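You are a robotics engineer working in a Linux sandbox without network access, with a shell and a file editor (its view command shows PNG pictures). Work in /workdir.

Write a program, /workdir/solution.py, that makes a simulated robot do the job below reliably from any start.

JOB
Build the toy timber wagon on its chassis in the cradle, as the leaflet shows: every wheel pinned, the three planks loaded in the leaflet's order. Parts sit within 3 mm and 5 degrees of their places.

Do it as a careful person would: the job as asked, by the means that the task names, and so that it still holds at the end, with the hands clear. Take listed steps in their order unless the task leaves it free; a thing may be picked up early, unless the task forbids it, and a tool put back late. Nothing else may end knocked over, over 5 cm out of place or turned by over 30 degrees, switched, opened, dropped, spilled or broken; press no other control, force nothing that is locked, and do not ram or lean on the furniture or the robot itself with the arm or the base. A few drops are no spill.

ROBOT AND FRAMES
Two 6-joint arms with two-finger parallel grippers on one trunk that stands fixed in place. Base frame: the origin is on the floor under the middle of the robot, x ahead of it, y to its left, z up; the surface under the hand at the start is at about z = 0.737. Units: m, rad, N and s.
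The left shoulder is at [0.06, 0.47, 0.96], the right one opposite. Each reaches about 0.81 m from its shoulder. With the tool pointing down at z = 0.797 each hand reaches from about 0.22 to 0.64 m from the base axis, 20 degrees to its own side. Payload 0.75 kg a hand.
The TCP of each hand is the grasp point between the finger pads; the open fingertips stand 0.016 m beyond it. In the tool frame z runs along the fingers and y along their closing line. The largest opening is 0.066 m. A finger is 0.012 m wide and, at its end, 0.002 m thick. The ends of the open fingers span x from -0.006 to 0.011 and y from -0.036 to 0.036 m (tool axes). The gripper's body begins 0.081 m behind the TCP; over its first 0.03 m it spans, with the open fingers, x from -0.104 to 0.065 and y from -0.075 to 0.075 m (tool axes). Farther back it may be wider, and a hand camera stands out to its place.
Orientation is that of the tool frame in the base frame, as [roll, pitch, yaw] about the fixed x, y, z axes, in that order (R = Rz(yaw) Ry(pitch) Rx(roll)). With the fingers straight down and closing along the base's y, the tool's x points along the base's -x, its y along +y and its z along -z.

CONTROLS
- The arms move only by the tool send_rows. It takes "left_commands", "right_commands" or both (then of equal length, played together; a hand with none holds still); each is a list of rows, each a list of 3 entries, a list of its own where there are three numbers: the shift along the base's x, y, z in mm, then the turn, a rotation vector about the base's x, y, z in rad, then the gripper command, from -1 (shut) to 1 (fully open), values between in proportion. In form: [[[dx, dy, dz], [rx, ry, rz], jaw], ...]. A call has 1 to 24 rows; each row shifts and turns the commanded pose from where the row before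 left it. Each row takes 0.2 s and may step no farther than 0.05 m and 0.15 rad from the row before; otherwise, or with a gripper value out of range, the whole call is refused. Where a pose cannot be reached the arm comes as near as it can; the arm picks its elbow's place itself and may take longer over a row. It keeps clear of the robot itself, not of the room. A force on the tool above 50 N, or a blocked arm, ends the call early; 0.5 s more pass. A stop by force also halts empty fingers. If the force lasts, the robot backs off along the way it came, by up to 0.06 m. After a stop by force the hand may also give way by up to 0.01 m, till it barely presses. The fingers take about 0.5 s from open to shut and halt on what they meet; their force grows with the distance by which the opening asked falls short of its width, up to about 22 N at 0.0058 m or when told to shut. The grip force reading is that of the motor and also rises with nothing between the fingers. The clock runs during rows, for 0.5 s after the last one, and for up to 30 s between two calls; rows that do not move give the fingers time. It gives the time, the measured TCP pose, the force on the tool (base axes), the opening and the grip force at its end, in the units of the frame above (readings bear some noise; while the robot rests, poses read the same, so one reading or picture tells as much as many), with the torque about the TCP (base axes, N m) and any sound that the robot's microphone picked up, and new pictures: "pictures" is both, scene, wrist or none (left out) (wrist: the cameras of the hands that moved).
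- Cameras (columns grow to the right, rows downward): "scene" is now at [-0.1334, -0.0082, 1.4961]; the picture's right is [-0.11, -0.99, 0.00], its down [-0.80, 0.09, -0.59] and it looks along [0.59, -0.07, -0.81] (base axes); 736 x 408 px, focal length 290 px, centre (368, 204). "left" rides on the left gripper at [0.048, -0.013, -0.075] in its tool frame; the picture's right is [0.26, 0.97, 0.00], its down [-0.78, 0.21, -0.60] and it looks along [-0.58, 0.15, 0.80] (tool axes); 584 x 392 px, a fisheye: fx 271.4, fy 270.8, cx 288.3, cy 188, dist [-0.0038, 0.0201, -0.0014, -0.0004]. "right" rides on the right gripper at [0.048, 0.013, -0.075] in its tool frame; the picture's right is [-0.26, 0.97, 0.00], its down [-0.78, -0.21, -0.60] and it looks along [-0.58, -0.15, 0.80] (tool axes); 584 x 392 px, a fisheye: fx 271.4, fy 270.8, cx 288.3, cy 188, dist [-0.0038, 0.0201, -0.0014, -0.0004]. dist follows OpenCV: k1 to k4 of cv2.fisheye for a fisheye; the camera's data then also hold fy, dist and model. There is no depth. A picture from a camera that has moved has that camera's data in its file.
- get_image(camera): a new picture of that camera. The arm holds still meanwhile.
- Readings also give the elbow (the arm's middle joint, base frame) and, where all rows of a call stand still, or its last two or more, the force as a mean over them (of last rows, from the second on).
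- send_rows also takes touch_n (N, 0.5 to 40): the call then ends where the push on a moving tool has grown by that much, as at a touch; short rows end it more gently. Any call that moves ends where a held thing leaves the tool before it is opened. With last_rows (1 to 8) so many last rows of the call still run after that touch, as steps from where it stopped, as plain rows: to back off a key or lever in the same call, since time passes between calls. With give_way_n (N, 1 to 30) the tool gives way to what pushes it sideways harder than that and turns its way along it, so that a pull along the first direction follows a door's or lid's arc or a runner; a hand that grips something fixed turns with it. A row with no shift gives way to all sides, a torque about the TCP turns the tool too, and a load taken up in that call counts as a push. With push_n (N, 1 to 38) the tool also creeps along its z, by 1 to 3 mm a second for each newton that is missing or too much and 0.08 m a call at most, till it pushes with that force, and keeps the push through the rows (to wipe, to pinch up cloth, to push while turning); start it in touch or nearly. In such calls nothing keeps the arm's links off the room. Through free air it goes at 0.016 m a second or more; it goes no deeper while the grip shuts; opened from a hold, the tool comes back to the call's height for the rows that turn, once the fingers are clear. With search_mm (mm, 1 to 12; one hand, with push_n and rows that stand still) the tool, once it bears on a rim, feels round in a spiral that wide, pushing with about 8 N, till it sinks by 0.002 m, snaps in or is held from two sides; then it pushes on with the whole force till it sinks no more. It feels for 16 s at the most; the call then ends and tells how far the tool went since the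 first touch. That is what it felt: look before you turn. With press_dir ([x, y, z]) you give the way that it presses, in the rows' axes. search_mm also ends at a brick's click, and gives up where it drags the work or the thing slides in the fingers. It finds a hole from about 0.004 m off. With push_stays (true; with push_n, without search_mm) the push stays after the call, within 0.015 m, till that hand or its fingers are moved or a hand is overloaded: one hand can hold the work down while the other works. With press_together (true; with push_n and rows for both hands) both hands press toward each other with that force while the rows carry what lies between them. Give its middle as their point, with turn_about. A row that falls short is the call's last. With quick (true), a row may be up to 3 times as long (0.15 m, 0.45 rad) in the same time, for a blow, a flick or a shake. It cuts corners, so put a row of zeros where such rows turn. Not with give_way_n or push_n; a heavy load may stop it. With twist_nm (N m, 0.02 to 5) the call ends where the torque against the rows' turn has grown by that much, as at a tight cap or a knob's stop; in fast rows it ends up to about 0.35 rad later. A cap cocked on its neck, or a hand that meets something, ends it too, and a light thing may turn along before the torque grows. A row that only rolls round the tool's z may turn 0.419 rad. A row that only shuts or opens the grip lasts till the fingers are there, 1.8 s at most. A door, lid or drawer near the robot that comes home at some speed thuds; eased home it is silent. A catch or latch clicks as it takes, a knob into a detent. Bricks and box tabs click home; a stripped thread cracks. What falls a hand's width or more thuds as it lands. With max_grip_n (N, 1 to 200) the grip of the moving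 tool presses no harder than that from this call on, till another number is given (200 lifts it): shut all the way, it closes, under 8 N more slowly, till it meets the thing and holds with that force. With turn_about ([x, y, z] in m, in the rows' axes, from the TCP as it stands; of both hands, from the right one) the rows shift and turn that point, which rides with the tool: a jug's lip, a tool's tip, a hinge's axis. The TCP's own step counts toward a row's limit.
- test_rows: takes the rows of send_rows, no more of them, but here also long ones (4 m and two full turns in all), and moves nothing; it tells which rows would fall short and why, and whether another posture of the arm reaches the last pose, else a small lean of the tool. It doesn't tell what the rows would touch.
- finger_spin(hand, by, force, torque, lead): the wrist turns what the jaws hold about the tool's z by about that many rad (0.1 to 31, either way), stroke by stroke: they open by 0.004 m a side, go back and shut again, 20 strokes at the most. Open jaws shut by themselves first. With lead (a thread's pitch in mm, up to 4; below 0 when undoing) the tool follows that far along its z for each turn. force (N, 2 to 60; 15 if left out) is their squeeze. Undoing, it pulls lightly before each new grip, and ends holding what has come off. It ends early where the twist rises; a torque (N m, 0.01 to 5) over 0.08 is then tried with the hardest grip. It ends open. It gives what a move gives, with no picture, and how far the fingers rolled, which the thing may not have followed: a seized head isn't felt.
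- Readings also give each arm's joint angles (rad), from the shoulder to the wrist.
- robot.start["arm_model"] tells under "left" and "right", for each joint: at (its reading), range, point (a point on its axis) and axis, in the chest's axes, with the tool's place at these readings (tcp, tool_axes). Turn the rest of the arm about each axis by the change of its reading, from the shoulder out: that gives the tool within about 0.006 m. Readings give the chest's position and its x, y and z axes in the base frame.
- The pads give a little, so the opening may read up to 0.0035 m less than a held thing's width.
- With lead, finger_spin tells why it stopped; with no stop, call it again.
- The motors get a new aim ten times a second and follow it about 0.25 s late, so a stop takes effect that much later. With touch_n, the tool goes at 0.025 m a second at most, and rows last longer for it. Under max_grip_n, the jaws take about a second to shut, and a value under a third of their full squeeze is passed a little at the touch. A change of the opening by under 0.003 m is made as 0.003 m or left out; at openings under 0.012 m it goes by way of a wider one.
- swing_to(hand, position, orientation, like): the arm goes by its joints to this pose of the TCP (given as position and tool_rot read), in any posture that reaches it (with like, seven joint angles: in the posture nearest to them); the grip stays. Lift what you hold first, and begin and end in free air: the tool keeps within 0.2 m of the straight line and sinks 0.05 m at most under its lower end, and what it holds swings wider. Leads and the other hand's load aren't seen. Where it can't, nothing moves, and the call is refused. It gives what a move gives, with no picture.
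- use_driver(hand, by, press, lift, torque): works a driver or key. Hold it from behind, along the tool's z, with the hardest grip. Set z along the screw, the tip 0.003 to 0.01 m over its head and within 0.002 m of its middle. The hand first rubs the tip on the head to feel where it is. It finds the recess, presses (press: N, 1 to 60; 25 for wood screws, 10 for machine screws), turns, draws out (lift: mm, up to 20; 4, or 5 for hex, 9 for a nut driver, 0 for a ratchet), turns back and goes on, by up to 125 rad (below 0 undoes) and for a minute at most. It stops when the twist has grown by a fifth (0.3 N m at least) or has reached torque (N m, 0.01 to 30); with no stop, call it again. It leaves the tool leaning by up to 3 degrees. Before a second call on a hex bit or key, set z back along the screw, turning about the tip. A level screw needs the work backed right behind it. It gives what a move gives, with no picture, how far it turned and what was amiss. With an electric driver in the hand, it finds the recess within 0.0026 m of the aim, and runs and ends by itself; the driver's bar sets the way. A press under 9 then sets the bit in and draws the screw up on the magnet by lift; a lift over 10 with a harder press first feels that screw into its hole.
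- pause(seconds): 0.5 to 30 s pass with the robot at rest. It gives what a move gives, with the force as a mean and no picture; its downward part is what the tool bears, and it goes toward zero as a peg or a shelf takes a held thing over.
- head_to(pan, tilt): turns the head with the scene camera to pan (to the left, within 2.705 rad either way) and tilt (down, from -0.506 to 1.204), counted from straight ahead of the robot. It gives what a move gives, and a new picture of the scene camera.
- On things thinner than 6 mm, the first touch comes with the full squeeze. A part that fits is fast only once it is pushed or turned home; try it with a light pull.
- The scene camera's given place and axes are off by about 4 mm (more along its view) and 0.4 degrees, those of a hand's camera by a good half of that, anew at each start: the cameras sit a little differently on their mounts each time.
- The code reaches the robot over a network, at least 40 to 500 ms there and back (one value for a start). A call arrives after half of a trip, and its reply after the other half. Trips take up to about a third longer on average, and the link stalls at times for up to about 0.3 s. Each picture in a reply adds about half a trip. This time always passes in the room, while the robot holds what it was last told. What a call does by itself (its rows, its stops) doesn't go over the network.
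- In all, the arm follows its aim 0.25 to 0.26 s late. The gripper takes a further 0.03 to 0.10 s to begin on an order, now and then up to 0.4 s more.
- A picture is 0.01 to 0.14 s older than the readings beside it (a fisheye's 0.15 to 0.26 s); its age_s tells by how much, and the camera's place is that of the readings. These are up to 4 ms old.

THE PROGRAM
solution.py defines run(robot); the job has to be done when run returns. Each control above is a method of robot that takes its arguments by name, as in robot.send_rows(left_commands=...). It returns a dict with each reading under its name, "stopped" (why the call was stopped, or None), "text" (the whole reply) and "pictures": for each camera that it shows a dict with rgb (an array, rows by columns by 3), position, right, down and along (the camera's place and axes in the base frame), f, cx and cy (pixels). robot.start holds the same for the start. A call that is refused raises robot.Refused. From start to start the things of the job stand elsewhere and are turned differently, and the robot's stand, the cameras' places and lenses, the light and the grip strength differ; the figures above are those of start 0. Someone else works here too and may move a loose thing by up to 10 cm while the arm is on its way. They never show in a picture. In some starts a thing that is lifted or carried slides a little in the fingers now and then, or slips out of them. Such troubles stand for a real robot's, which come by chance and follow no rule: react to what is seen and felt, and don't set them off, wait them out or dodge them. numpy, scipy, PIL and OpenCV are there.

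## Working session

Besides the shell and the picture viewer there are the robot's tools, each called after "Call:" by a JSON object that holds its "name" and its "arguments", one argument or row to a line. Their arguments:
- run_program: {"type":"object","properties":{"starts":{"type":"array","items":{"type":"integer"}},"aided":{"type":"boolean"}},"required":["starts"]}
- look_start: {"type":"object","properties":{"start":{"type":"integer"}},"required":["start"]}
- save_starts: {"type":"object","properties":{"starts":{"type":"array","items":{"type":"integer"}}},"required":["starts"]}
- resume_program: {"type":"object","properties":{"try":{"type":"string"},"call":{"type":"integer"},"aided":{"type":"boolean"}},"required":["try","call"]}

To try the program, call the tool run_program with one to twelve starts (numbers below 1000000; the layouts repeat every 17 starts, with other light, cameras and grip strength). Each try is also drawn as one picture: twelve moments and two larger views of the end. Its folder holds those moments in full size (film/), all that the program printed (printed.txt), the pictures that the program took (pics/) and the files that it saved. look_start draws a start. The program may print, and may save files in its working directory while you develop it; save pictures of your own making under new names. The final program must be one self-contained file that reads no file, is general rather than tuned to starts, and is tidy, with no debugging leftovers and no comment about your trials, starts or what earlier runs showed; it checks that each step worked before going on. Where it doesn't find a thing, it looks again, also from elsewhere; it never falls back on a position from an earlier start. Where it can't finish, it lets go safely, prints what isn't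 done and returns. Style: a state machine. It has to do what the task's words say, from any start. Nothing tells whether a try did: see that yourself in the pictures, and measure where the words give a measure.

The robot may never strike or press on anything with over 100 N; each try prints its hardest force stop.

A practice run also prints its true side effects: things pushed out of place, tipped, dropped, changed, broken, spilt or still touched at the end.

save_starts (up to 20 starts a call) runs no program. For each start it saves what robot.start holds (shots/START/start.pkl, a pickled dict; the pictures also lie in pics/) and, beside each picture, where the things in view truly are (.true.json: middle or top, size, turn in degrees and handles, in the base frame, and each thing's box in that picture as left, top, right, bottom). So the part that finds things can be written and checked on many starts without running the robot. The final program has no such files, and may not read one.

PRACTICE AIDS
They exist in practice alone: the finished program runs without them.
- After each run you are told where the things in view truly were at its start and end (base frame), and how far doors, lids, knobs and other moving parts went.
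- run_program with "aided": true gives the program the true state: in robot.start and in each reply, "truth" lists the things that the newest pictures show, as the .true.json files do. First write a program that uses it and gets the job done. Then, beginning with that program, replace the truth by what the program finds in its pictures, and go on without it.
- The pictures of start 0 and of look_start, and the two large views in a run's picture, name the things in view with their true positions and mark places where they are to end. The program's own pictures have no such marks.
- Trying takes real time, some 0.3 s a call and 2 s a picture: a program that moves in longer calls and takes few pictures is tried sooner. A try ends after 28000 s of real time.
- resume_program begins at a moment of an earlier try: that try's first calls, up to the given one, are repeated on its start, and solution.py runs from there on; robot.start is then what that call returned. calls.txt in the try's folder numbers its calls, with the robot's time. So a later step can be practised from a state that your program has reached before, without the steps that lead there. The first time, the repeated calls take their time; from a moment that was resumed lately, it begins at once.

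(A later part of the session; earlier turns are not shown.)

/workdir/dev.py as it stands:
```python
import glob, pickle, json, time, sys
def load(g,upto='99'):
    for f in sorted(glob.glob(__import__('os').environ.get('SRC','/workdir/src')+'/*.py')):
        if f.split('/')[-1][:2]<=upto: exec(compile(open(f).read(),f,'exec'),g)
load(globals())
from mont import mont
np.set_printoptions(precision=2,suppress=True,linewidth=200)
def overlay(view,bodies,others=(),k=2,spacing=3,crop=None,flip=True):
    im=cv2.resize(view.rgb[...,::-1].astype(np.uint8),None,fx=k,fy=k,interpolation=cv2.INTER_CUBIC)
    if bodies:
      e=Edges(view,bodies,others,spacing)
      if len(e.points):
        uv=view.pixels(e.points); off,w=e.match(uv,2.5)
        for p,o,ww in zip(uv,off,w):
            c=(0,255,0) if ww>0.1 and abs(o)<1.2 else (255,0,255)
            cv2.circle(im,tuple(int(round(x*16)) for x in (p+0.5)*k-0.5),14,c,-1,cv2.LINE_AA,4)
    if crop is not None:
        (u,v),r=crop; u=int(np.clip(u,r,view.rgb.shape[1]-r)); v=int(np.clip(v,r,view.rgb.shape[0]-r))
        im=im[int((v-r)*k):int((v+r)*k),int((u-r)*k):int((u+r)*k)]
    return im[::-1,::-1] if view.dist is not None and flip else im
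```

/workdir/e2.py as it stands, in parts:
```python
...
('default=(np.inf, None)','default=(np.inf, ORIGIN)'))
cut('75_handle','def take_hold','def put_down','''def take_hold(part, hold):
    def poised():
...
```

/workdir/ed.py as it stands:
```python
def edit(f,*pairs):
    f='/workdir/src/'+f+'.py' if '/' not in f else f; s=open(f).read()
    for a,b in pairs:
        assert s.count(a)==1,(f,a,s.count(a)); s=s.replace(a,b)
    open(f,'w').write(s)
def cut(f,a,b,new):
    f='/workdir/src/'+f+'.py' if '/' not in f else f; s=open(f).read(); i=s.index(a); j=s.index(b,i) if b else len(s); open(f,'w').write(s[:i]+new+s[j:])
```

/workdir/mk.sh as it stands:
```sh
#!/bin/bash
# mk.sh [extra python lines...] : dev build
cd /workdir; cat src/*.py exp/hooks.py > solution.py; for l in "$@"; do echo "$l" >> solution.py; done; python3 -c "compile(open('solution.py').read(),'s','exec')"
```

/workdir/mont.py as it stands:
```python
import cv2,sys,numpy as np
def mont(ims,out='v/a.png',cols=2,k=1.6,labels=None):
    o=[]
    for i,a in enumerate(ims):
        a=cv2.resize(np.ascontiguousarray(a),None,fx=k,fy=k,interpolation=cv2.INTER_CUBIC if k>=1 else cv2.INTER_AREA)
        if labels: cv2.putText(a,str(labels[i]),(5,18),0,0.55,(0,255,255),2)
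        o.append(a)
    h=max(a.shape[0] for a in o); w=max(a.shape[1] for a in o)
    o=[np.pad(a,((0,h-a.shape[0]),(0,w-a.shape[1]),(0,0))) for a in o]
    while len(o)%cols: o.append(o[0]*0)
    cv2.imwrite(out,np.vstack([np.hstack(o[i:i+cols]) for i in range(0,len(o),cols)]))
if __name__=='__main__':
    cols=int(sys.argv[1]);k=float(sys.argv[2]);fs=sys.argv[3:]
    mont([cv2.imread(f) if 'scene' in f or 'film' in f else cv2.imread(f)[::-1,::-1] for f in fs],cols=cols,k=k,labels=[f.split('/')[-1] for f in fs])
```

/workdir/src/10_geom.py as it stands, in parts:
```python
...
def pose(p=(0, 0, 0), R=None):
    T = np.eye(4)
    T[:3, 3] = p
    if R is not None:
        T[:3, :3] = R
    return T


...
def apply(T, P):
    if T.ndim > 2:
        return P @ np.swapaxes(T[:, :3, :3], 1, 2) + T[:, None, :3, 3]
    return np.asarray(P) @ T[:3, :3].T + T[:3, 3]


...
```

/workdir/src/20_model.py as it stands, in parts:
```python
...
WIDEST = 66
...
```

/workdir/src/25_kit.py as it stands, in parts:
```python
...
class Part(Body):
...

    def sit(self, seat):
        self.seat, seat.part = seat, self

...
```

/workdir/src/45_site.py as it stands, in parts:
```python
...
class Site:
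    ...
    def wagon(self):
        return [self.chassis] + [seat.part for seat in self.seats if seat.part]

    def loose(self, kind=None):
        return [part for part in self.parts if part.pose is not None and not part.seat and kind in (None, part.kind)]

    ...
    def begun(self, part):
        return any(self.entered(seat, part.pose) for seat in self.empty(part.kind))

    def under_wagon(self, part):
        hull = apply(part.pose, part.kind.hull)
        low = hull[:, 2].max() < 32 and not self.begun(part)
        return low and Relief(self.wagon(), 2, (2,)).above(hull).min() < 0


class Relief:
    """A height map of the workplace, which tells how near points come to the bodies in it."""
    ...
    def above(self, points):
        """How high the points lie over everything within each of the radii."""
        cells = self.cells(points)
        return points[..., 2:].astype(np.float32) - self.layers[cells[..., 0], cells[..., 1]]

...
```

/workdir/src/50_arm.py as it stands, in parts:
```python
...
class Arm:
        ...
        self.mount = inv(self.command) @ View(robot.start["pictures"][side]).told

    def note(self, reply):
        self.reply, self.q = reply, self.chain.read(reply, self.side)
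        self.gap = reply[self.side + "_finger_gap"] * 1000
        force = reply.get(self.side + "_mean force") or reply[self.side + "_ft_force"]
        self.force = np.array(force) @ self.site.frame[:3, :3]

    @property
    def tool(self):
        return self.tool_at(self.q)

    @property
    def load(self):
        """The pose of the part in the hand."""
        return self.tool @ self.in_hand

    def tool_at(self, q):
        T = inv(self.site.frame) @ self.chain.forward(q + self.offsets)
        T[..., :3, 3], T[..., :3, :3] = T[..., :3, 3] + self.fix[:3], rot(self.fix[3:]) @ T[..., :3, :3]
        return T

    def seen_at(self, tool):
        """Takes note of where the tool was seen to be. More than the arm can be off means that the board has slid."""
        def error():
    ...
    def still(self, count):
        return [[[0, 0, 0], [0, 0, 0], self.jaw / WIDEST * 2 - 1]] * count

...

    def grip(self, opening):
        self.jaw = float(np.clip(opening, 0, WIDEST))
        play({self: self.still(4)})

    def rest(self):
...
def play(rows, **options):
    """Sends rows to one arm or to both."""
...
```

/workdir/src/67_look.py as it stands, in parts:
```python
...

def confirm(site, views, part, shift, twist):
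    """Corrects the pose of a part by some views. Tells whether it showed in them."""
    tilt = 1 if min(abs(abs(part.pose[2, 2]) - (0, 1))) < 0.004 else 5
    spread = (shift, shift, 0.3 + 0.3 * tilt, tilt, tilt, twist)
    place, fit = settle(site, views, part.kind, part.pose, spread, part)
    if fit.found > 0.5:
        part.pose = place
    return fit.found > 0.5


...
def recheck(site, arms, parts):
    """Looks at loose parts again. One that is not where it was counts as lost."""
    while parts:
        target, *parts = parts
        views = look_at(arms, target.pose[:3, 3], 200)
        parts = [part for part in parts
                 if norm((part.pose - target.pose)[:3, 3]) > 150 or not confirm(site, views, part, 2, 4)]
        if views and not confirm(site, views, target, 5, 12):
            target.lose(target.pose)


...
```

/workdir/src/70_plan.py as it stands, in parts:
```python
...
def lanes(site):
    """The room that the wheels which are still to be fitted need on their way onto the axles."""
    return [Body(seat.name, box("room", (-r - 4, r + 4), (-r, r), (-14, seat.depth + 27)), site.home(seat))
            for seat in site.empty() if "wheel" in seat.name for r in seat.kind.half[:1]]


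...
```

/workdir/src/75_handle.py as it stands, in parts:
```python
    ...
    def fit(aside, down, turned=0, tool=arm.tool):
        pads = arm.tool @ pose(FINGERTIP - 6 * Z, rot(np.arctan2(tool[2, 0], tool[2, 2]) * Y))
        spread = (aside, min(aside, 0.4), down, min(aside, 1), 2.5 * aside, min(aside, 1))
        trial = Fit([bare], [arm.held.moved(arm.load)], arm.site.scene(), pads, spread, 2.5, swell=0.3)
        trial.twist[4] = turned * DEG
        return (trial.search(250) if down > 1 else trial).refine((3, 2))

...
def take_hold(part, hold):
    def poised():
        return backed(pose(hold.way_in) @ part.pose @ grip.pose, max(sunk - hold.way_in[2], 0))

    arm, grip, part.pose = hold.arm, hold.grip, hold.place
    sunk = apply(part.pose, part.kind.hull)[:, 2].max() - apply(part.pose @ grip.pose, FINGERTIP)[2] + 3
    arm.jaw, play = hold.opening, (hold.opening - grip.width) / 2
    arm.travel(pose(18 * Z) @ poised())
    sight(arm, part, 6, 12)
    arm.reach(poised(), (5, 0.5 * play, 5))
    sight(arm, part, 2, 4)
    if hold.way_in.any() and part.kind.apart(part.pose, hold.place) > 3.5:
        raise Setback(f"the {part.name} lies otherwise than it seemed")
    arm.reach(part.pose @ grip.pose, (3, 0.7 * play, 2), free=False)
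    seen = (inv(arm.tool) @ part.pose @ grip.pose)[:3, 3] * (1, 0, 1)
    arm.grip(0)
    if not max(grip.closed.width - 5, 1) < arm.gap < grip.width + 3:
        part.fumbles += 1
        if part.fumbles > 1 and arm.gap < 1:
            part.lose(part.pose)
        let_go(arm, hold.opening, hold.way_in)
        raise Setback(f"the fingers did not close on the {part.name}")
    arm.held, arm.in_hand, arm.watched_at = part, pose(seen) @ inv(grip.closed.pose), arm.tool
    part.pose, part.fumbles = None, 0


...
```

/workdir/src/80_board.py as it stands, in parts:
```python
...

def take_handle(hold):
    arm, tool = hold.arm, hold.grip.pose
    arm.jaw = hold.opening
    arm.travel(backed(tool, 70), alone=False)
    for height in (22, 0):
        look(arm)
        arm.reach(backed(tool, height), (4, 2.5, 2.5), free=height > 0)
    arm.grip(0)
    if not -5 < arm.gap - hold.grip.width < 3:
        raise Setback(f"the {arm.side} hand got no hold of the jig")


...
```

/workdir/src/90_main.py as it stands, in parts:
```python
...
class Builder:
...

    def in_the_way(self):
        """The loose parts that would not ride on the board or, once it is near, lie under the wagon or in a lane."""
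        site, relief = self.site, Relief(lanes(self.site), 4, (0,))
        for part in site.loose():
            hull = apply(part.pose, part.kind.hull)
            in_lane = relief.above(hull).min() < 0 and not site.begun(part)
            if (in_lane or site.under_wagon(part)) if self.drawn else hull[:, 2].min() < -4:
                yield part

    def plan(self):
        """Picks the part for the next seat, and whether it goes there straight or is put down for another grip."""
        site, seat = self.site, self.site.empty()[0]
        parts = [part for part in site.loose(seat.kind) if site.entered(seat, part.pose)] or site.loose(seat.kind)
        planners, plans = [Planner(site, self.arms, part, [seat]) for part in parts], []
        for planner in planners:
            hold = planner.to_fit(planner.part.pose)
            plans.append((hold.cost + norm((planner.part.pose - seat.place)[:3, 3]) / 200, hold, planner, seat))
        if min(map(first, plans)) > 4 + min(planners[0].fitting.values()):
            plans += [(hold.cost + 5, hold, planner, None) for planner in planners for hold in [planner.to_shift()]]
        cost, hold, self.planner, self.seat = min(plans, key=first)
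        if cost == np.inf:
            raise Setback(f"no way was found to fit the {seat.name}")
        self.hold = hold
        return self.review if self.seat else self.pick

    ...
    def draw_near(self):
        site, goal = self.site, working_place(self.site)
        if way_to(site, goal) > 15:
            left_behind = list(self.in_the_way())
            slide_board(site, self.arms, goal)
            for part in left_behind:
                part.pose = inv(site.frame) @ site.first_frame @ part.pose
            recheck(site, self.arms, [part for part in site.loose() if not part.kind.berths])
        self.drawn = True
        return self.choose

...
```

Call:
{"name": "run_program", "arguments": {
  "starts": [112,111,43,60,77],
  "aided": true
}}

```text
start 112: the program ran to its end; ended at 799 s after 310 calls; force stops 0; side effects: none; picture: runs/026_start112/film.png
truly, at the start (base frame, m): small wheel middle [0.434, 0.127, 0.773], turned 3.0 degrees; linchpin middle [0.667, -0.195, 0.75], turned -136.0 degrees; small wheel middle [0.456, -0.269, 0.773], turned 3.0 degrees; linchpin middle [0.393, -0.363, 0.75], turned -99.0 degrees; large wheel middle [0.531, 0.132, 0.781], turned 3.0 degrees; large wheel middle [0.552, -0.264, 0.781], turned 3.0 degrees; wagon bolster middle [0.42, 0.051, 0.754], turned -7.0 degrees; wagon bolster middle [0.389, -0.227, 0.754], turned -80.0 degrees; wagon stake middle [0.448, -0.4, 0.784], turned -87.0 degrees; wagon stake middle [0.492, -0.398, 0.784], turned -87.0 degrees; wagon stake middle [0.535, -0.396, 0.784], turned -87.0 degrees; wagon stake middle [0.579, -0.393, 0.784], turned -87.0 degrees; dark toy plank middle [0.478, 0.212, 0.758], turned -87.0 degrees; pale toy plank middle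 [0.474, 0.287, 0.758], turned -87.0 degrees; reddish toy plank middle [0.631, 0.201, 0.758], turned 3.0 degrees; wagon chassis middle [0.556, -0.065, 0.792], turned -87.0 degrees
truly, at the end (base frame, m): small wheel middle [0.334, 0.207, 0.773], turned 3.0 degrees; linchpin middle [0.324, -0.111, 0.75], turned 93.0 degrees; small wheel middle [0.355, -0.189, 0.773], turned 3.0 degrees; linchpin middle [0.301, 0.053, 0.75], turned 138.0 degrees; large wheel middle [0.431, 0.212, 0.781], turned 3.0 degrees; linchpin middle [0.531, -0.187, 0.75], turned -174.0 degrees; large wheel middle [0.452, -0.184, 0.781], turned 3.0 degrees; linchpin middle [0.325, -0.061, 0.75], turned -87.0 degrees; wagon bolster middle [0.319, 0.131, 0.754], turned -7.0 degrees; wagon bolster middle [0.288, -0.148, 0.754], turned -80.0 degrees; wagon stake middle [0.348, -0.321, 0.784], turned -87.0 degrees; wagon stake middle [0.391, -0.318, 0.784], turned -87.0 degrees; wagon stake middle [0.435, -0.316, 0.784], turned -87.0 degrees; wagon stake middle [0.478, -0.314, 0.784], turned -87.0 degrees; dark toy plank middle [0.378, 0.291, 0.758], turned -87.0 degrees; pale toy plank middle [0.375, 0.367, 0.758], turned -87.0 degrees
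tuck linchpin [-26. -59.] 139
tuck linchpin [-69. -18.] 192
Setback: the linchpin is not where it was
tuck linchpin [ 83. -63.] 278
seated 0 calls 310 clock 798 cpu 140

start 111: the program ran to its end; ended at 665 s after 279 calls; force stops 0; side effects: wagon pin2 on the floor; picture: runs/026_start111/film.png
truly, at the start (base frame, m): small wheel middle [0.363, 0.237, 0.779], turned 15.0 degrees; linchpin middle [0.397, -0.029, 0.755], turned -168.0 degrees; small wheel middle [0.463, -0.146, 0.779], turned 15.0 degrees; large wheel middle [0.456, 0.261, 0.787], turned -120.0 degrees; linchpin middle [0.369, -0.106, 0.755], turned 12.0 degrees; large wheel middle [0.557, -0.121, 0.787], turned -120.0 degrees; wagon bolster middle [0.334, 0.152, 0.76], turned 134.0 degrees; wagon bolster middle [0.469, -0.078, 0.76], turned 169.0 degrees; wagon stake middle [0.482, -0.276, 0.79], turned -75.0 degrees; wagon stake middle [0.524, -0.265, 0.79], turned -75.0 degrees; wagon stake middle [0.566, -0.254, 0.79], turned -75.0 degrees; wagon stake middle [0.608, -0.243, 0.79], turned -75.0 degrees; dark toy plank middle [0.389, 0.328, 0.764], turned -75.0 degrees; pale toy plank middle [0.37, 0.401, 0.764], turned -75.0 degrees; reddish toy plank middle [0.54, 0.348, 0.764], turned 15.0 degrees; wagon chassis middle [0.52, 0.074, 0.797], turned -75.0 degrees
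truly, at the end (base frame, m): small wheel middle [0.294, 0.203, 0.779], turned 15.0 degrees; linchpin middle [0.321, -0.052, 0.756], turned 60.0 degrees; small wheel middle [0.395, -0.18, 0.779], turned 15.0 degrees; linchpin middle [0.319, 0.048, 0.756], turned -75.0 degrees; large wheel middle [0.387, 0.228, 0.787], turned 12.0 degrees; linchpin middle [0.377, -0.101, 0.004], turned -169.0 degrees; large wheel middle [0.488, -0.155, 0.787], turned 12.0 degrees; linchpin middle [0.599, -0.099, 0.756], turned 45.0 degrees; wagon bolster middle [0.266, 0.118, 0.76], turned 134.0 degrees; wagon bolster middle [0.401, -0.112, 0.76], turned 169.0 degrees; wagon stake middle [0.414, -0.309, 0.79], turned -75.0 degrees; wagon stake middle [0.456, -0.298, 0.79], turned -75.0 degrees; wagon stake middle [0.498, -0.287, 0.79], turned -75.0 degrees; wagon stake middle [0.54, -0.276, 0.79], turned -75.0 degrees; dark toy plank middle [0.32, 0.295, 0.764], turned -75.0 degrees; pale toy plank middle [0.301, 0.368, 0.764], turned -75.0 degrees
tuck linchpin [101. -86.] 128
tuck linchpin [-88.  -5.] 191
tuck linchpin [-36. -79.] 243
Setback: the fingers did not close on the linchpin
seated 0 calls 279 clock 665 cpu 130

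start 43: the program ran to its end; ended at 853 s after 306 calls; force stops 0; side effects: none; picture: runs/026_start43/film.png
truly, at the start (base frame, m): small wheel middle [0.363, 0.237, 0.779], turned 15.0 degrees; linchpin middle [0.398, -0.029, 0.755], turned -168.0 degrees; small wheel middle [0.463, -0.146, 0.779], turned 15.0 degrees; large wheel middle [0.456, 0.262, 0.787], turned -120.0 degrees; linchpin middle [0.369, -0.106, 0.755], turned 12.0 degrees; large wheel middle [0.557, -0.121, 0.787], turned -120.0 degrees; wagon bolster middle [0.334, 0.152, 0.76], turned 134.0 degrees; wagon bolster middle [0.469, -0.078, 0.76], turned 169.0 degrees; wagon stake middle [0.483, -0.275, 0.79], turned -75.0 degrees; wagon stake middle [0.525, -0.264, 0.79], turned -75.0 degrees; wagon stake middle [0.567, -0.253, 0.79], turned -75.0 degrees; wagon stake middle [0.609, -0.242, 0.79], turned -75.0 degrees; dark toy plank middle [0.388, 0.329, 0.764], turned -75.0 degrees; pale toy plank middle [0.369, 0.401, 0.764], turned -75.0 degrees; reddish toy plank middle [0.54, 0.348, 0.764], turned 15.0 degrees; wagon chassis middle [0.52, 0.074, 0.797], turned -75.0 degrees
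truly, at the end (base frame, m): small wheel middle [0.295, 0.203, 0.779], turned 15.0 degrees; linchpin middle [0.326, -0.048, 0.756], turned 15.0 degrees; small wheel middle [0.396, -0.18, 0.779], turned 15.0 degrees; linchpin middle [0.383, 0.051, 0.756], turned 180.0 degrees; large wheel middle [0.388, 0.227, 0.787], turned 12.0 degrees; linchpin middle [0.307, -0.139, 0.756], turned 12.0 degrees; large wheel middle [0.489, -0.155, 0.787], turned 12.0 degrees; linchpin middle [0.29, 0.151, 0.756], turned 58.0 degrees; wagon bolster middle [0.267, 0.118, 0.76], turned 134.0 degrees; wagon bolster middle [0.402, -0.112, 0.76], turned 169.0 degrees; wagon stake middle [0.415, -0.31, 0.79], turned -75.0 degrees; wagon stake middle [0.457, -0.299, 0.79], turned -75.0 degrees; wagon stake middle [0.499, -0.288, 0.79], turned -75.0 degrees; wagon stake middle [0.541, -0.277, 0.79], turned -75.0 degrees; dark toy plank middle [0.321, 0.294, 0.764], turned -75.0 degrees; pale toy plank middle [0.303, 0.367, 0.764], turned -75.0 degrees
tuck linchpin [-34. -65.] 128
tuck linchpin [-66.  24.] 177
tuck linchpin [104. -85.] 245
tuck linchpin [-55.  21.] 299
STILL UNDER [('linchpin', array([-53.,  19.]))] 0
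seated 0 calls 306 clock 853 cpu 174

start 60: the program ran to its end; ended at 754 s after 302 calls; force stops 0; side effects: none; picture: runs/026_start60/film.png
truly, at the start (base frame, m): small wheel middle [0.363, 0.237, 0.779], turned 15.0 degrees; linchpin middle [0.398, -0.029, 0.755], turned -168.0 degrees; small wheel middle [0.463, -0.146, 0.779], turned 15.0 degrees; linchpin middle [0.666, -0.139, 0.755], turned -178.0 degrees; large wheel middle [0.456, 0.262, 0.787], turned -120.0 degrees; linchpin middle [0.369, -0.106, 0.755], turned 12.0 degrees; large wheel middle [0.557, -0.121, 0.787], turned -120.0 degrees; linchpin middle [0.664, -0.068, 0.755], turned 45.0 degrees; wagon bolster middle [0.334, 0.152, 0.76], turned 134.0 degrees; wagon bolster middle [0.469, -0.078, 0.76], turned 169.0 degrees; wagon stake middle [0.483, -0.275, 0.79], turned -75.0 degrees; wagon stake middle [0.525, -0.264, 0.79], turned -75.0 degrees; wagon stake middle [0.567, -0.253, 0.79], turned -75.0 degrees; wagon stake middle [0.609, -0.242, 0.79], turned -75.0 degrees; dark toy plank middle [0.388, 0.329, 0.764], turned -75.0 degrees; pale toy plank middle [0.369, 0.401, 0.764], turned -75.0 degrees
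truly, at the end (base frame, m): small wheel middle [0.295, 0.204, 0.779], turned 15.0 degrees; linchpin middle [0.333, -0.08, 0.756], turned -121.0 degrees; small wheel middle [0.396, -0.179, 0.779], turned 15.0 degrees; linchpin middle [0.305, 0.039, 0.756], turned -30.0 degrees; large wheel middle [0.388, 0.229, 0.787], turned 14.0 degrees; linchpin middle [0.345, -0.148, 0.755], turned -121.0 degrees; large wheel middle [0.49, -0.154, 0.787], turned 14.0 degrees; linchpin middle [0.32, -0.015, 0.756], turned 60.0 degrees; wagon bolster middle [0.267, 0.119, 0.76], turned 134.0 degrees; wagon bolster middle [0.402, -0.111, 0.76], turned 169.0 degrees; wagon stake middle [0.416, -0.308, 0.79], turned -75.0 degrees; wagon stake middle [0.458, -0.297, 0.79], turned -75.0 degrees; wagon stake middle [0.5, -0.286, 0.79], turned -75.0 degrees; wagon stake middle [0.542, -0.275, 0.79], turned -75.0 degrees; dark toy plank middle [0.321, 0.296, 0.764], turned -75.0 degrees; pale toy plank middle [0.303, 0.369, 0.764], turned -75.0 degrees
tuck linchpin [-52. -65.] 127
tuck linchpin [ 89. -79.] 181
tuck linchpin [ 89. -72.] 227
tuck linchpin [ 95. -79.] 277
seated 0 calls 302 clock 754 cpu 139

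start 77: the program ran to its end; ended at 665 s after 275 calls; force stops 0; side effects: none; picture: runs/026_start77/film.png
truly, at the start (base frame, m): small wheel middle [0.363, 0.237, 0.779], turned 15.0 degrees; linchpin middle [0.397, -0.029, 0.755], turned -168.0 degrees; small wheel middle [0.463, -0.146, 0.779], turned 15.0 degrees; large wheel middle [0.456, 0.261, 0.787], turned -120.0 degrees; linchpin middle [0.369, -0.106, 0.755], turned 12.0 degrees; large wheel middle [0.557, -0.121, 0.787], turned -120.0 degrees; wagon bolster middle [0.334, 0.152, 0.76], turned 134.0 degrees; wagon bolster middle [0.469, -0.078, 0.76], turned 169.0 degrees; wagon stake middle [0.482, -0.276, 0.79], turned -75.0 degrees; wagon stake middle [0.524, -0.265, 0.79], turned -75.0 degrees; wagon stake middle [0.566, -0.254, 0.79], turned -75.0 degrees; wagon stake middle [0.608, -0.243, 0.79], turned -75.0 degrees; dark toy plank middle [0.389, 0.328, 0.764], turned -75.0 degrees; pale toy plank middle [0.37, 0.401, 0.764], turned -75.0 degrees; reddish toy plank middle [0.54, 0.348, 0.764], turned 15.0 degrees; wagon chassis middle [0.52, 0.074, 0.797], turned -75.0 degrees
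truly, at the end (base frame, m): small wheel middle [0.297, 0.205, 0.779], turned 15.0 degrees; linchpin middle [0.572, -0.026, 0.756], turned 8.0 degrees; small wheel middle [0.397, -0.178, 0.779], turned 15.0 degrees; linchpin middle [0.326, -0.046, 0.756], turned -120.0 degrees; large wheel middle [0.391, 0.229, 0.787], turned 13.0 degrees; linchpin middle [0.313, -0.136, 0.756], turned -168.0 degrees; large wheel middle [0.491, -0.154, 0.787], turned 13.0 degrees; linchpin middle [0.607, -0.094, 0.756], turned -135.0 degrees; wagon bolster middle [0.269, 0.12, 0.76], turned 134.0 degrees; wagon bolster middle [0.403, -0.111, 0.76], turned 169.0 degrees; wagon stake middle [0.416, -0.308, 0.79], turned -75.0 degrees; wagon stake middle [0.458, -0.297, 0.79], turned -75.0 degrees; wagon stake middle [0.5, -0.286, 0.79], turned -75.0 degrees; wagon stake middle [0.542, -0.275, 0.79], turned -75.0 degrees; dark toy plank middle [0.324, 0.297, 0.764], turned -75.0 degrees; pale toy plank middle [0.306, 0.37, 0.764], turned -76.0 degrees
tuck linchpin [ 96. -84.] 126
tuck linchpin [-40. -85.] 155
tuck linchpin [ 97. -80.] 204
tuck linchpin [-84.  -8.] 249
seated 0 calls 275 clock 665 cpu 148
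```

```bash
cd /workdir; cp -r runs/026* data/logs/; for s in 112 111 43 60 77; do echo "--- $s"; grep -hE "SETBACK|INJECT|-> |heard|pull|== search" data/logs/026_start$s/dev.txt | cut -c1-135; done
```

```text
--- 112
80    pull [-99.2  87.6   0.    0.    0.    0. ] got [-96.8  85.    0.    0.    0.    0.1] gaps [29.0, 29.0] [array([ 3.5,  0.4, -2.7])
101    linchpin [ 117.5 -125.2    5.8] -> None right cost 2.68 grip 40 risk 0 open 24 toolz [ 3.  -0.9 -9.5]
118 !! INJECT tuck linchpin [-26.2 -58.7   5.3] [0.8 0.5 0. ]
139 == search clock 388 cpu 73 board [-96.8  85.    0.1]
153    linchpin [-21.5 -62.5   5.4] -> None right cost 8.55 grip 21 risk 1.0 open 44 toolz [-0.9  1.5 -9.8]
173 !! INJECT tuck linchpin [-69.2 -17.5   5.3] [0.6 0.8 0. ]
192 == search clock 512 cpu 96 board [-96.8  85.    0.1]
199    linchpin [-72.9 -14.1   5.6] -> None right cost 5.75 grip 128 risk 1 open 14 toolz [-1.2  4.  -9.1]
220 !! INJECT tuck linchpin [-62.1  23.3   5.3] [ 0.1 -1.   0. ]
226 ## SETBACK the linchpin is not where it was
226 == search clock 599 cpu 112 board [-96.8  85.    0.1]
236    linchpin [-97.1  -0.7   5.9] -> None right cost 3.74 grip 11 risk 0 open 24 toolz [ 3.4  3.3 -8.8]
258 !! INJECT tuck linchpin [ 83.  -62.7   5.3] [-0.7  0.8  0. ]
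278 == search clock 727 cpu 128 board [-96.8  85.    0.1]
290    linchpin [ 88.6 -58.1   5.7] -> None right cost 10.26 grip 21 risk 1.0 open 40 toolz [ 3.8  3.2 -8.7]
--- 111
78    !! ['heard: thud'] {'stopped': None, 'heard': 'thud'}
86    pull [-75.8 -14.9   0.    0.    0.    0. ] got [-76.2 -15.6   0.    0.    0.    0.1] gaps [28.7, 29.0] [array([ 2.8, -0.3, -1.3])
107 !! INJECT tuck linchpin [100.6 -86.5   5.3] [ 0.2 -1.   0. ]
128 == search clock 332 cpu 72 board [-76.2 -15.5   0.1]
136    linchpin [ 96.7 -88.2   5.7] -> None right cost 11.04 grip 39 risk 2.0 open 27 toolz [ 2.2  2.9 -9.3]
153 == search clock 389 cpu 80 board [-76.2 -15.5   0.1]
168 !! INJECT tuck linchpin [-88.   -5.4   5.3] [-0.5 -0.9  0. ]
191 == search clock 483 cpu 95 board [-76.2 -14.7   0.1]
200    linchpin [-89.9  -4.1   5.5] -> None right cost 4.11 grip 2 risk 0 open 24 toolz [ 3.3  6.2 -7.1]
222 !! INJECT tuck linchpin [-36.5 -79.1   5.3] [-0.9  0.4  0. ]
243 == search clock 593 cpu 116 board [-76.2 -13.2   0.1]
250    linchpin [-37.8 -81.4   5.6] -> None right cost 5.78 grip 22 risk 1.0 open 48 toolz [ 1.3  3.1 -9.4]
271 !! INJECT tuck linchpin [-60.  -21.5   5.3] [0.5 0.9 0. ]
279 ## SETBACK the fingers did not close on the linchpin
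--- 43
86    pull [-76.1 -15.2   0.    0.    0.    0. ] got [-75.2 -15.2   0.    0.    0.    0. ] gaps [28.8, 28.8] [array([ 4.1,  0.5, -7.2])
106 !! INJECT tuck linchpin [-33.6 -64.6   5.3] [-0.9 -0.4  0. ]
128 == search clock 390 cpu 70 board [-75.2 -14.5   0. ]
135    linchpin [-32.2 -63.7   5.5] -> None right cost 9.81 grip 124 risk 3.0 open 21 toolz [ 0.1  4.5 -8.9]
156 !! INJECT tuck linchpin [-66.3  23.7   5.3] [-0.4  0.9  0. ]
177 == search clock 515 cpu 93 board [-75.2 -12.2   0. ]
201    linchpin [-58.9  26.8   5.5] -> None left cost 7.89 grip 11 risk 0 open 16 toolz [ 4.7 -3.1 -8.3]
225 !! INJECT tuck linchpin [104.  -85.    5.3] [ 0.8 -0.6  0. ]
245 == search clock 708 cpu 115 board [-74.3 -11.7   0.3]
254    linchpin [105.1 -83.9   5.6] -> None right cost 10.79 grip 22 risk 1.0 open 48 toolz [ 3.6  5.3 -7.7]
274 !! INJECT tuck linchpin [-55.2  21.1   5.3] [-0.2 -1.   0. ]
299 == search clock 836 cpu 132 board [-74.6 -13.3   0.4]
--- 60
88    pull [-76.3 -14.8   0.    0.    0.    0. ] got [-73.9 -14.3   0.    0.    0.    0. ] gaps [28.8, 29.0] [array([ 6.5,  3.5, -2.7])
109 !! INJECT tuck linchpin [-51.6 -65.3   5.3] [-0.8  0.6  0. ]
127 == search clock 363 cpu 76 board [-73.9 -14.2   0. ]
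136    linchpin [-51.6 -64.    5.6] -> None right cost 6.92 grip 22 risk 1.0 open 48 toolz [ 1.   1.4 -9.8]
158 !! INJECT tuck linchpin [ 89.1 -78.5   5.3] [-0.9  0.5  0. ]
181 == search clock 490 cpu 93 board [-73.9 -13.7   0. ]
190    linchpin [ 90.4 -81.8   5.4] -> None right cost 12.82 grip 25 risk 2.0 open 48 toolz [ 3.   5.7 -7.7]
210 !! INJECT tuck linchpin [ 89.3 -72.2   5.3] [1.  0.3 0. ]
227 == search clock 588 cpu 110 board [-73.9 -13.7   0. ]
235    linchpin [ 90.8 -72.6   5.4] -> None right cost 6.65 grip 127 risk 1 open 18 toolz [ 2.1  2.3 -9.5]
255 !! INJECT tuck linchpin [ 94.9 -79.3   5.3] [1.  0.2 0. ]
277 == search clock 699 cpu 129 board [-73.9 -13.7   0. ]
283    linchpin [ 95.8 -80.3   5.5] -> None right cost 9.11 grip 127 risk 1 open 18 toolz [ 1.9  3.7 -9.1]
--- 77
85    pull [-76.  -14.8   0.    0.    0.    0. ] got [-72.5 -14.3   0.    0.    0.   -0.1] gaps [28.9, 28.9] [array([ 5.1,  3.1, -8.5])
107 !! INJECT tuck linchpin [ 95.8 -83.9   5.3] [0.1 1.  0. ]
126 == search clock 335 cpu 74 board [-72.5 -13.8  -0.1]
134 !! INJECT tuck linchpin [-40.  -84.6   5.3] [-0.  1.  0.]
155 == search clock 401 cpu 91 board [-72.5 -13.8  -0.1]
165    linchpin [-42.4 -82.6   5.5] -> None right cost 4.16 grip 127 risk 1 open 18 toolz [-0.1  2.6 -9.7]
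184 !! INJECT tuck linchpin [ 97.3 -80.1   5.3] [0.6 0.8 0. ]
204 == search clock 506 cpu 109 board [-72.5 -13.1  -0.1]
212    linchpin [ 92.4 -76.6   5.4] -> None right cost 7.52 grip 128 risk 1 open 18 toolz [ 2.9  1.1 -9.5]
231 !! INJECT tuck linchpin [-83.5  -8.4   5.3] [ 0.1 -1.   0. ]
249 == search clock 609 cpu 133 board [-72.5 -13.1  -0.1]
257    linchpin [-82.3  -6.8   5.8] -> None right cost 4.54 grip 22 risk 1.0 open 48 toolz [ 5.   0.6 -8.7]
```

```bash
cd /workdir && awk '$1>=68 && $1<=86' data/logs/026_start111/dev.txt | cut -c1-150; echo; awk '$1>=122 && $1<=135' data/logs/026_start77/dev.txt | cut -c1-150
```

```text
68    look_at [ 122.9 -182.8    5.3] 0.94/222
68    ident linchpin 2 0.90 [ 122.6 -182.7    5.3] tilt 89 true-seen [ 0.2 -1.   1.4] tilt 90
68 == choose clock 199 cpu 56 board [-0.   0.1  0. ]
68 == draw_near clock 199 cpu 56 board [-0.   0.1  0. ]
70          mv 26 miss [-0.4 -0.6  1.7] trim [ 0.  -0.4 -0.4] F [ 2.  -2.1  1.2]
71          mv 1 miss [-0.5  0.4  0.2] trim [ 0.2 -0.5 -0.4] F [0.5 0.2 1.4]
73          mv 24 miss [ 1.2 -0.2 -0.9] trim [-0.3 -0.5 -0.1] F [-2.1 -1.2 -0.1]
75          mv 10 miss [-1.   0.5 -0.6] trim [ 0.1 -0.5  0.2] F [-0.4  0.5  1.4]
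77          mv 5 miss [-3.  -1.4 -2.4] trim [ 0.1 -0.5  0.2] F [-3.  -1.   1.6]
78    !! ['heard: thud'] {'stopped': None, 'heard': 'thud'}
78    handle [ -92.9 -198.3   18.9] [ 0.  0. -1.] 0.22 28.7 0.90/678
79          mv 20 miss [ 0.7  1.6 -2.1] trim [-0.3 -0.5  0.3] F [-1.7  2.3  0. ]
81          mv 10 miss [ 0.7 -0.8  0.7] trim [-0.6 -0.2  0. ] F [0.5 0.1 1.6]
83          mv 5 miss [-0.3 -0.1 -0. ] trim [-0.6 -0.2  0. ] F [ 0.8 -1.   1.7]
84    handle [-25.2 198.3  18.9] [ 0.  0. -1.] 0.25 29.0 0.90/504
86    pull [-75.8 -14.9   0.    0.    0.    0. ] got [-76.2 -15.6   0.    0.    0.    0.1] gaps [28.7, 29.0] [array([ 2.8, -0.3, -1.3]), array([ 3.6, 

122    watch 0.87/120 1.00/80 1.00/78 1.00/78 fix [ 0.4 -0.7 -0.6] inhand [-0.8 -0.   0.5  0.  -0.1  0. ] gap 3.4 F [-2.3 -1.8  1.2]
123          mv 3 miss [-0.5  0.2 -0.8] trim [-0.5  0.1 -0.4] F [-0.2 -0.8  1.4]
124          mv 4 miss [0.4 0.3 0.4] trim [-0.5  0.1 -0.4] F [ 5.2  1.2 -1.1]
126          mv 8 miss [0.1 0.9 0.2] trim [-0.5  0.1 -0.4] F [ 5.1  3.3 -1.2]
126 == choose clock 335 cpu 74 board [-72.5 -13.8  -0.1]
126 == search clock 335 cpu 74 board [-72.5 -13.8  -0.1]
128          mv 23 miss [-0.7  0.   0.3] trim [-0.3  0.1 -0.4] F [1.7 1.7 0. ]
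129          mv 1 miss [-0.6  1.3 -0.1] trim [ 0.1 -0.3 -0.4] F [0.2 0.5 1.4]
130    look_at [-122.3  -59.1    0. ] 0.91/1010
130    ident linchpin 1 0.85 [-168.4 -145.     5.3] tilt 90 true-seen [2.2 1.2 1.8] tilt 90
130    ident linchpin 1 0.69 [ 80.8 -84.   17.3] tilt 55 true-seen [ 10.5 -12.4  -4.7] tilt 90
131          mv 11 miss [ 0.1 -1.2 -2.8] trim [-0.   0.1  0.7] F [0.5 0.1 0.9]
132    look_at [-168.4 -145.     5.3] 0.87/581
133          mv 13 miss [-0.2 -0.2  0.2] trim [-0.   0.2  0.5] F [-1.7 -1.4  0.7]
134    look_at [-168.4 -145.     5.3] 0.89/787
134    ident linchpin 2 0.93 [-168.6 -144.9    5.7] tilt 90 true-seen [2.3 1.1 1.4] tilt 90
134 == choose clock 353 cpu 78 board [-72.5 -13.8  -0.1]
134 !! INJECT tuck linchpin [-40.  -84.6   5.3] [-0.  1.  0.]
```

```bash
cd /workdir && awk '$1>=86 && $1<=107' data/logs/026_start77/dev.txt | grep -v " mv " | cut -c1-150; cat lg.py; python3 - <<'E'
from dev import *
for s in (77,43,60):
    L=pickle.load(open(f'data/logs/026_start{s}/log.pkl','rb'))
    for l in L:
        if 85<l['n']<115: print(s,l['n'],[p[:3,3].round(1).tolist() for p in l['parts'][13:] if p is not None and p[0,3]<-100])
E
```

```text
97    look_at [ -73.7 -134.3   10. ] 0.81/784
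101    look_at [-145.8  123.     9.6] 0.88/1161
105    look_at [ 104.  -234.4    5.4] 0.74/242
107    look_at [ 122.9 -182.6    5.2] 0.76/180
107 == choose clock 291 cpu 59 board [-72.5 -14.2  -0.1]
107 !! INJECT tuck linchpin [ 95.8 -83.9   5.3] [0.1 1.  0. ]
from dev import *
class Log:
    def __init__(s,d):
        s.d=d if '/' in d else 'runs/'+d; s.L=pickle.load(open(s.d+'/log.pkl','rb'))
        for h in ('left','right'):
            F=sorted(glob.glob(f'{s.d}/pics/*_{h}.png'),key=lambda f:int(f.split('/')[-1].split('_')[0])); own=[l for l in s.L if l['side']==h]
            for l,f in zip(own,F[1:]): l['file']=f
        s.by={l['n']:l for l in s.L}
    def get(s,n):
        l=s.by[n]; p=json.load(open(l['file'][:-3]+'json')); p['rgb']=cv2.imread(l['file'])[...,::-1]; v=View(p); v.pose=l['pose']
        site=Site(l['frame'],l['scale']); site.chassis.pose=l['chassis']; site.first_frame=l.get('first',l['frame'])
        for p,P in zip(site.parts,l['parts']): p.pose=P
        v.riders=[Body("hand", finger_solids(l['gap'], grow=0.3) + palm_solids(l['gap']), inv(l['mount']))]
        held=None
        if l['held'] is not None: held=Part(site.parts[l['held']].kind,v.pose@inv(l['mount'])@l['in_hand'])
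        return l,v,site,held
    def show(s,n,k=2,r=None,raw=False,at=None):
        l,v,site,held=s.get(n); c=v.pixels(apply(v.pose@inv(l['mount']),FINGERTIP+5*Z) if at is None else np.array(at,float))
        return overlay(v,[] if raw else site.known()+([held] if held else []),site.room(),k=k,crop=r and (c,r))
if __name__=='__main__':
    # lg.py run cols k radius n...   (n with r suffix = raw)
    g=Log(sys.argv[1]); N=sys.argv[5:]
    mont([g.show(int(n.rstrip('r')),float(sys.argv[3]),int(sys.argv[4]) or None,n.endswith('r')) for n in N],cols=int(sys.argv[2]),k=1,labels=N)
77 88 [[-130.4, -58.6, 5.7], [-178.6, -144.5, 5.6]]
77 91 [[-130.4, -58.6, 5.7], [-178.6, -144.5, 5.6]]
77 97 [[-130.4, -58.6, 5.7], [-178.6, -144.5, 5.6]]
77 101 [[-122.3, -59.1, 5.8], [-180.7, -144.5, 5.7]]
77 105 [[-122.3, -59.1, 5.8], [-180.7, -144.5, 5.7]]
77 107 [[-122.3, -59.1, 5.8], [-180.7, -144.5, 5.7]]
77 111 [[-121.9, -59.0, 6.1], [-180.7, -144.5, 5.7]]
77 113 [[-121.9, -59.0, 6.1], [-180.7, -144.5, 5.7]]
43 89 [[-130.4, -58.6, 5.6], [-178.4, -144.4, 5.4]]
43 92 [[-130.4, -58.6, 5.6], [-178.4, -144.4, 5.4]]
43 98 [[-130.4, -58.6, 5.6], [-178.4, -144.4, 5.4]]
43 102 [[-124.8, -59.1, 5.7], [-174.1, -144.7, 5.3]]
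43 106 [[-124.8, -59.1, 5.7], [-174.1, -144.7, 5.3]]
43 110 [[-124.3, -58.8, 5.6], [-174.1, -144.7, 5.3]]
43 112 [[-124.5, -59.0, 5.4], [-174.1, -144.7, 5.3]]
60 91 [[-130.3, -58.5, 5.5], [-178.5, -144.4, 5.5]]
60 94 [[-130.3, -58.5, 5.5], [-178.5, -144.4, 5.5]]
60 100 [[-130.3, -58.5, 5.5], [-178.5, -144.4, 5.5]]
60 104 [[-124.6, -58.9, 5.6], [-172.8, -144.6, 5.4]]
60 109 [[-124.6, -58.9, 5.6], [-172.8, -144.6, 5.4]]
60 111 [[-124.6, -58.9, 5.6], [-172.8, -144.6, 5.4]]
60 113 [[-124.6, -58.9, 5.6], [-172.8, -144.6, 5.4]]
```

```bash
cd /workdir && cat > e.py <<'E'
from ed import *
edit('67_look',('''def confirm(site, views, part, shift, twist):
    """Corrects the pose of a part by some views. Tells whether it showed in them."""''','''def confirm(site, views, part, shift, twist, enough=0.5):
    """Corrects the pose of a part by some views. Tells whether enough of its edges showed in them."""'''),
('''    if fit.found > 0.5:
        part.pose = place
    return fit.found > 0.5
''','''    if fit.found > enough:
        part.pose = place
    return fit.found > enough
'''),('not confirm(site, views, part, 2, 4)]','not confirm(site, views, part, 4, 4, 0.72)]'))
edit('50_arm',('''    def grip(self, opening):
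        self.jaw = float(np.clip(opening, 0, WIDEST))
        play({self: self.still(4)})
''','''    def grip(self, opening, **options):
        self.jaw = float(np.clip(opening, 0, WIDEST))
        play({self: self.still(4)}, **options)
'''))
edit('80_board',('''def take_handle(hold):
''','''def take_handle(hold):
    """The fingers close softly at first, because a jolt sets the loose pins rolling."""
'''),('''    arm.grip(0)
''','''    for squeeze in (5, 200):
        arm.grip(0, max_grip_n=squeeze)
'''))
edit('45_site',('''    def under_wagon(self, part):
''','''    def teeters(self, part):
        inside = min(sign * (part.pose[i, 3] - edge * self.scale)
                     for i, edges in enumerate((BOARD_X, BOARD_Y)) for sign, edge in zip((1, -1), edges))
        return part.kind.round and inside < 8

    def under_wagon(self, part):
'''),('''        hull = apply(part.pose, part.kind.hull)
        low = hull[:, 2].max() < 32 and not self.begun(part)
        return low and Relief(self.wagon(), 2, (2,)).above(hull).min() < 0
''','''        low = part.hull[:, 2].max() < 32 and not self.begun(part)
        return low and Relief(self.wagon(), 2, (2,)).above(part.hull).min() < 0
'''))
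edit('25_kit',('''    def sit(self, seat):
''','''    @property
    def hull(self):
        return apply(self.pose, self.kind.hull)

    def on_bench(self):
        return self.hull[:, 2].min() < -4

    def sit(self, seat):
'''))
edit('75_handle',('apply(part.pose, part.kind.hull)[:, 2].max()','part.hull[:, 2].max()'))
cut('90_main','    def in_the_way','    def plan','''    def in_the_way(self):
        """The loose parts that would not ride on the board or, once it is near, lie under the wagon or in a lane."""
        site, relief = self.site, Relief(lanes(self.site), 4, (0,))
        if not self.drawn:
            return [part for part in site.loose() if part.on_bench() or site.teeters(part)]
        return [part for part in site.loose()
                if site.under_wagon(part) or (relief.above(part.hull).min() < 0 and not site.begun(part))]

''')
edit('90_main',('left_behind = list(self.in_the_way())','left_behind = [part for part in site.loose() if part.on_bench()]'))
E
python3 e.py; (python3 t13.py 0 1 2 3 4 5 6 7 8 | cut -c1-200 &) ; python3 t13.py 9 10 11 12 13 14 15 16 | cut -c1-200; sleep 15
```

```text
9 lR42~1 wR0:1 wL0:1 wR0:1 wL0:0 lR4:1 lR12:4 lR43~3 lL3:1 lR21~5 lL4:1 bL11:1 bR13:1 sR3:2 sR3:1 sR2:0 sR1:0 pL7:1 pL13:1 pL13:1 inspect 41s
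10 lR42~1 lR40~3 wR0:1 wL0:1 wR0:1 wL0:0 lR4:1 lR3:1 lL3:1 lR41~2 lL4:1 bL20:1 bR9:0 sR3:1 sR2:1 sR2:0 sR1:0 pL9:1 pL13:1 pL13:1 inspect 33s
11 wR0:1 wL0:1 wR0:1 wL0:0 lR4:1 lR10:2 lR42~1 lL4:1 lR41~2 lL4:1 bL23:2 bR59~3 bR8:0 sR3:1 sR3:1 sR2:0 sR1:0 pL9:1 pL13:1 pL13:1 inspect 40s
12 wR0:1 wL0:1 wR0:1 wL0:0 lR3:1 lR3:1 lR41~1 lL4:1 lR42~1 lL3:1 bL21:1 bL7:0 sR3:2 sR7:1 sR2:0 sR1:0 pL9:1 pL13:1 pL13:1 inspect 36s
13 lR43~1 wR0:1 wL0:1 wR0:1 wL0:0 lR5:1 lR4:3 lL42~1 lL3:1 lR21~8 lL3:3 bL15:1 bL8:0 sR3:2 sR3:1 sR2:0 sR1:0 pL9:1 pL13:1 pL13:1 inspect 38s
14 bR5~0 lR42~1 wR0:1 wL0:1 wR0:1 wL0:0 lR4:1 lR4:1 lR11~2 lL4:1 lR127~5 lL4:1 bR18:2 bL6:0 sR3:1 sR2:1 sR2:0 sR1:0 pL13:1 pL13:1 pL13:1 inspect 42s
15 wR0:1 wL0:1 wR0:1 wL0:0 lR4:1 lR4:3 lL44~1 lL4:1 lR13~5 lL4:1 bL29:3 bR13:1 sR3:2 sR3:1 sR2:0 sR1:0 pL13:2 pL13:1 pL19:1 inspect 30s
16 wR0:1 wL0:1 wR0:1 wL0:0 lR4:1 lR43~1 lR3:1 lR15~2 lL5:1 lR43~2 lL4:1 bL13:1 bR14:1 sR3:2 sR3:1 sR2:0 sR1:0 pL9:1 pL13:1 pL13:1 inspect 46s
```

```bash
cd /workdir && ./mk.sh "LIMIT=2600"; timeout 560 python3 fake.py 9 2 0.01 0.005 2>&1 | tail -12 & python3 t13.py 0 1 2 3 4 5 6 7 8 | cut -c1-110; wait
```

```text
FAKE fell linchpin [-146. -150.    5.] [-1.  0.  0.]
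FAKE fell linchpin [-121.  -61.    5.] [-0.7  0.7  0. ]
FAKE fell linchpin [-122.  -62.    5.] [-0.7  0.7  0. ]
The wagon is built.
seated 17 calls 605 clock 1300 cpu 225
['9', '2', '0.01', '0.005'] FAKE seated 17 board 5.0 296s
0 lR165~8 wR0:1 wL0:1 wR0:1 wL0:0 lR3:1 lR4:2 lL4:2 lR43~1 lL3:1 bL23:3 bL7:0 sR3:1 sR2:1 sR2:0 sR1:0 pL13:1 p
1 lR41~1 bR2~0 wR0:1 wL0:1 wR0:1 wL0:0 lR4:2 lR11:5 lL82~3 lL4:1 lR13~7 lL4:1 bR16:2 bL6:0 sR3:1 sR2:1 sR2:0 s
2 lL42~1 bL6~1 wR0:1 wL0:1 wR0:1 wL0:0 lR4:1 lR3:1 lL4:2 lR128~3 lL3:1 bL13:1 bL6:0 sR3:2 sR3:1 sR2:0 sR1:0 pL
3 wR0:1 wL0:1 wR0:1 wL0:0 lR4:1 lR4:2 lR44~1 lL4:1 lR57~3 lL4:1 bL21:2 bR9:1 sR3:2 sR7:1 sR2:0 sR1:0 pL13:1 pL
4 wR0:1 wL0:1 wR0:0 wL0:0 lR5:2 lR12:4 lR42~2 lL4:1 lR128~4 lL4:1 bR14:2 bL6:0 sR7:1 sR2:1 sR2:0 sR1:0 pL9:1 p
5 lL8~1 bL11~0 wR0:1 wL0:1 wR0:1 wL0:0 lR5:1 lR4:3 lR41~1 lL4:1 lR42~2 lL4:1 bL15:1 bR9:1 sR3:2 sR7:1 sR2:0 sR
6 bL2~0 lR42~2 wR0:1 wL0:1 wR0:1 wL0:0 lR4:1 lR4:2 lR13~2 lL3:1 lR4~4 lL4:1 bL14:1 bR12:1 sR3:2 sR7:1 sR2:0 sR
7 wR0:1 wL0:1 wR0:1 wL0:0 lR4:1 lR4:2 lR41~1 lL4:1 lR44~1 lL4:1 bL19:1 bR13:1 sR3:2 sR3:1 sR2:0 sR1:0 pL9:1 pL
8 lL8~1 bR4~0 wR0:1 wL0:1 wR0:1 wL0:0 lR5:1 lR3:3 lR12~7 lL4:1 lR27~8 lL3:3 bR20:1 bR13:1 sR3:1 sR2:1 sR2:0 sR
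```

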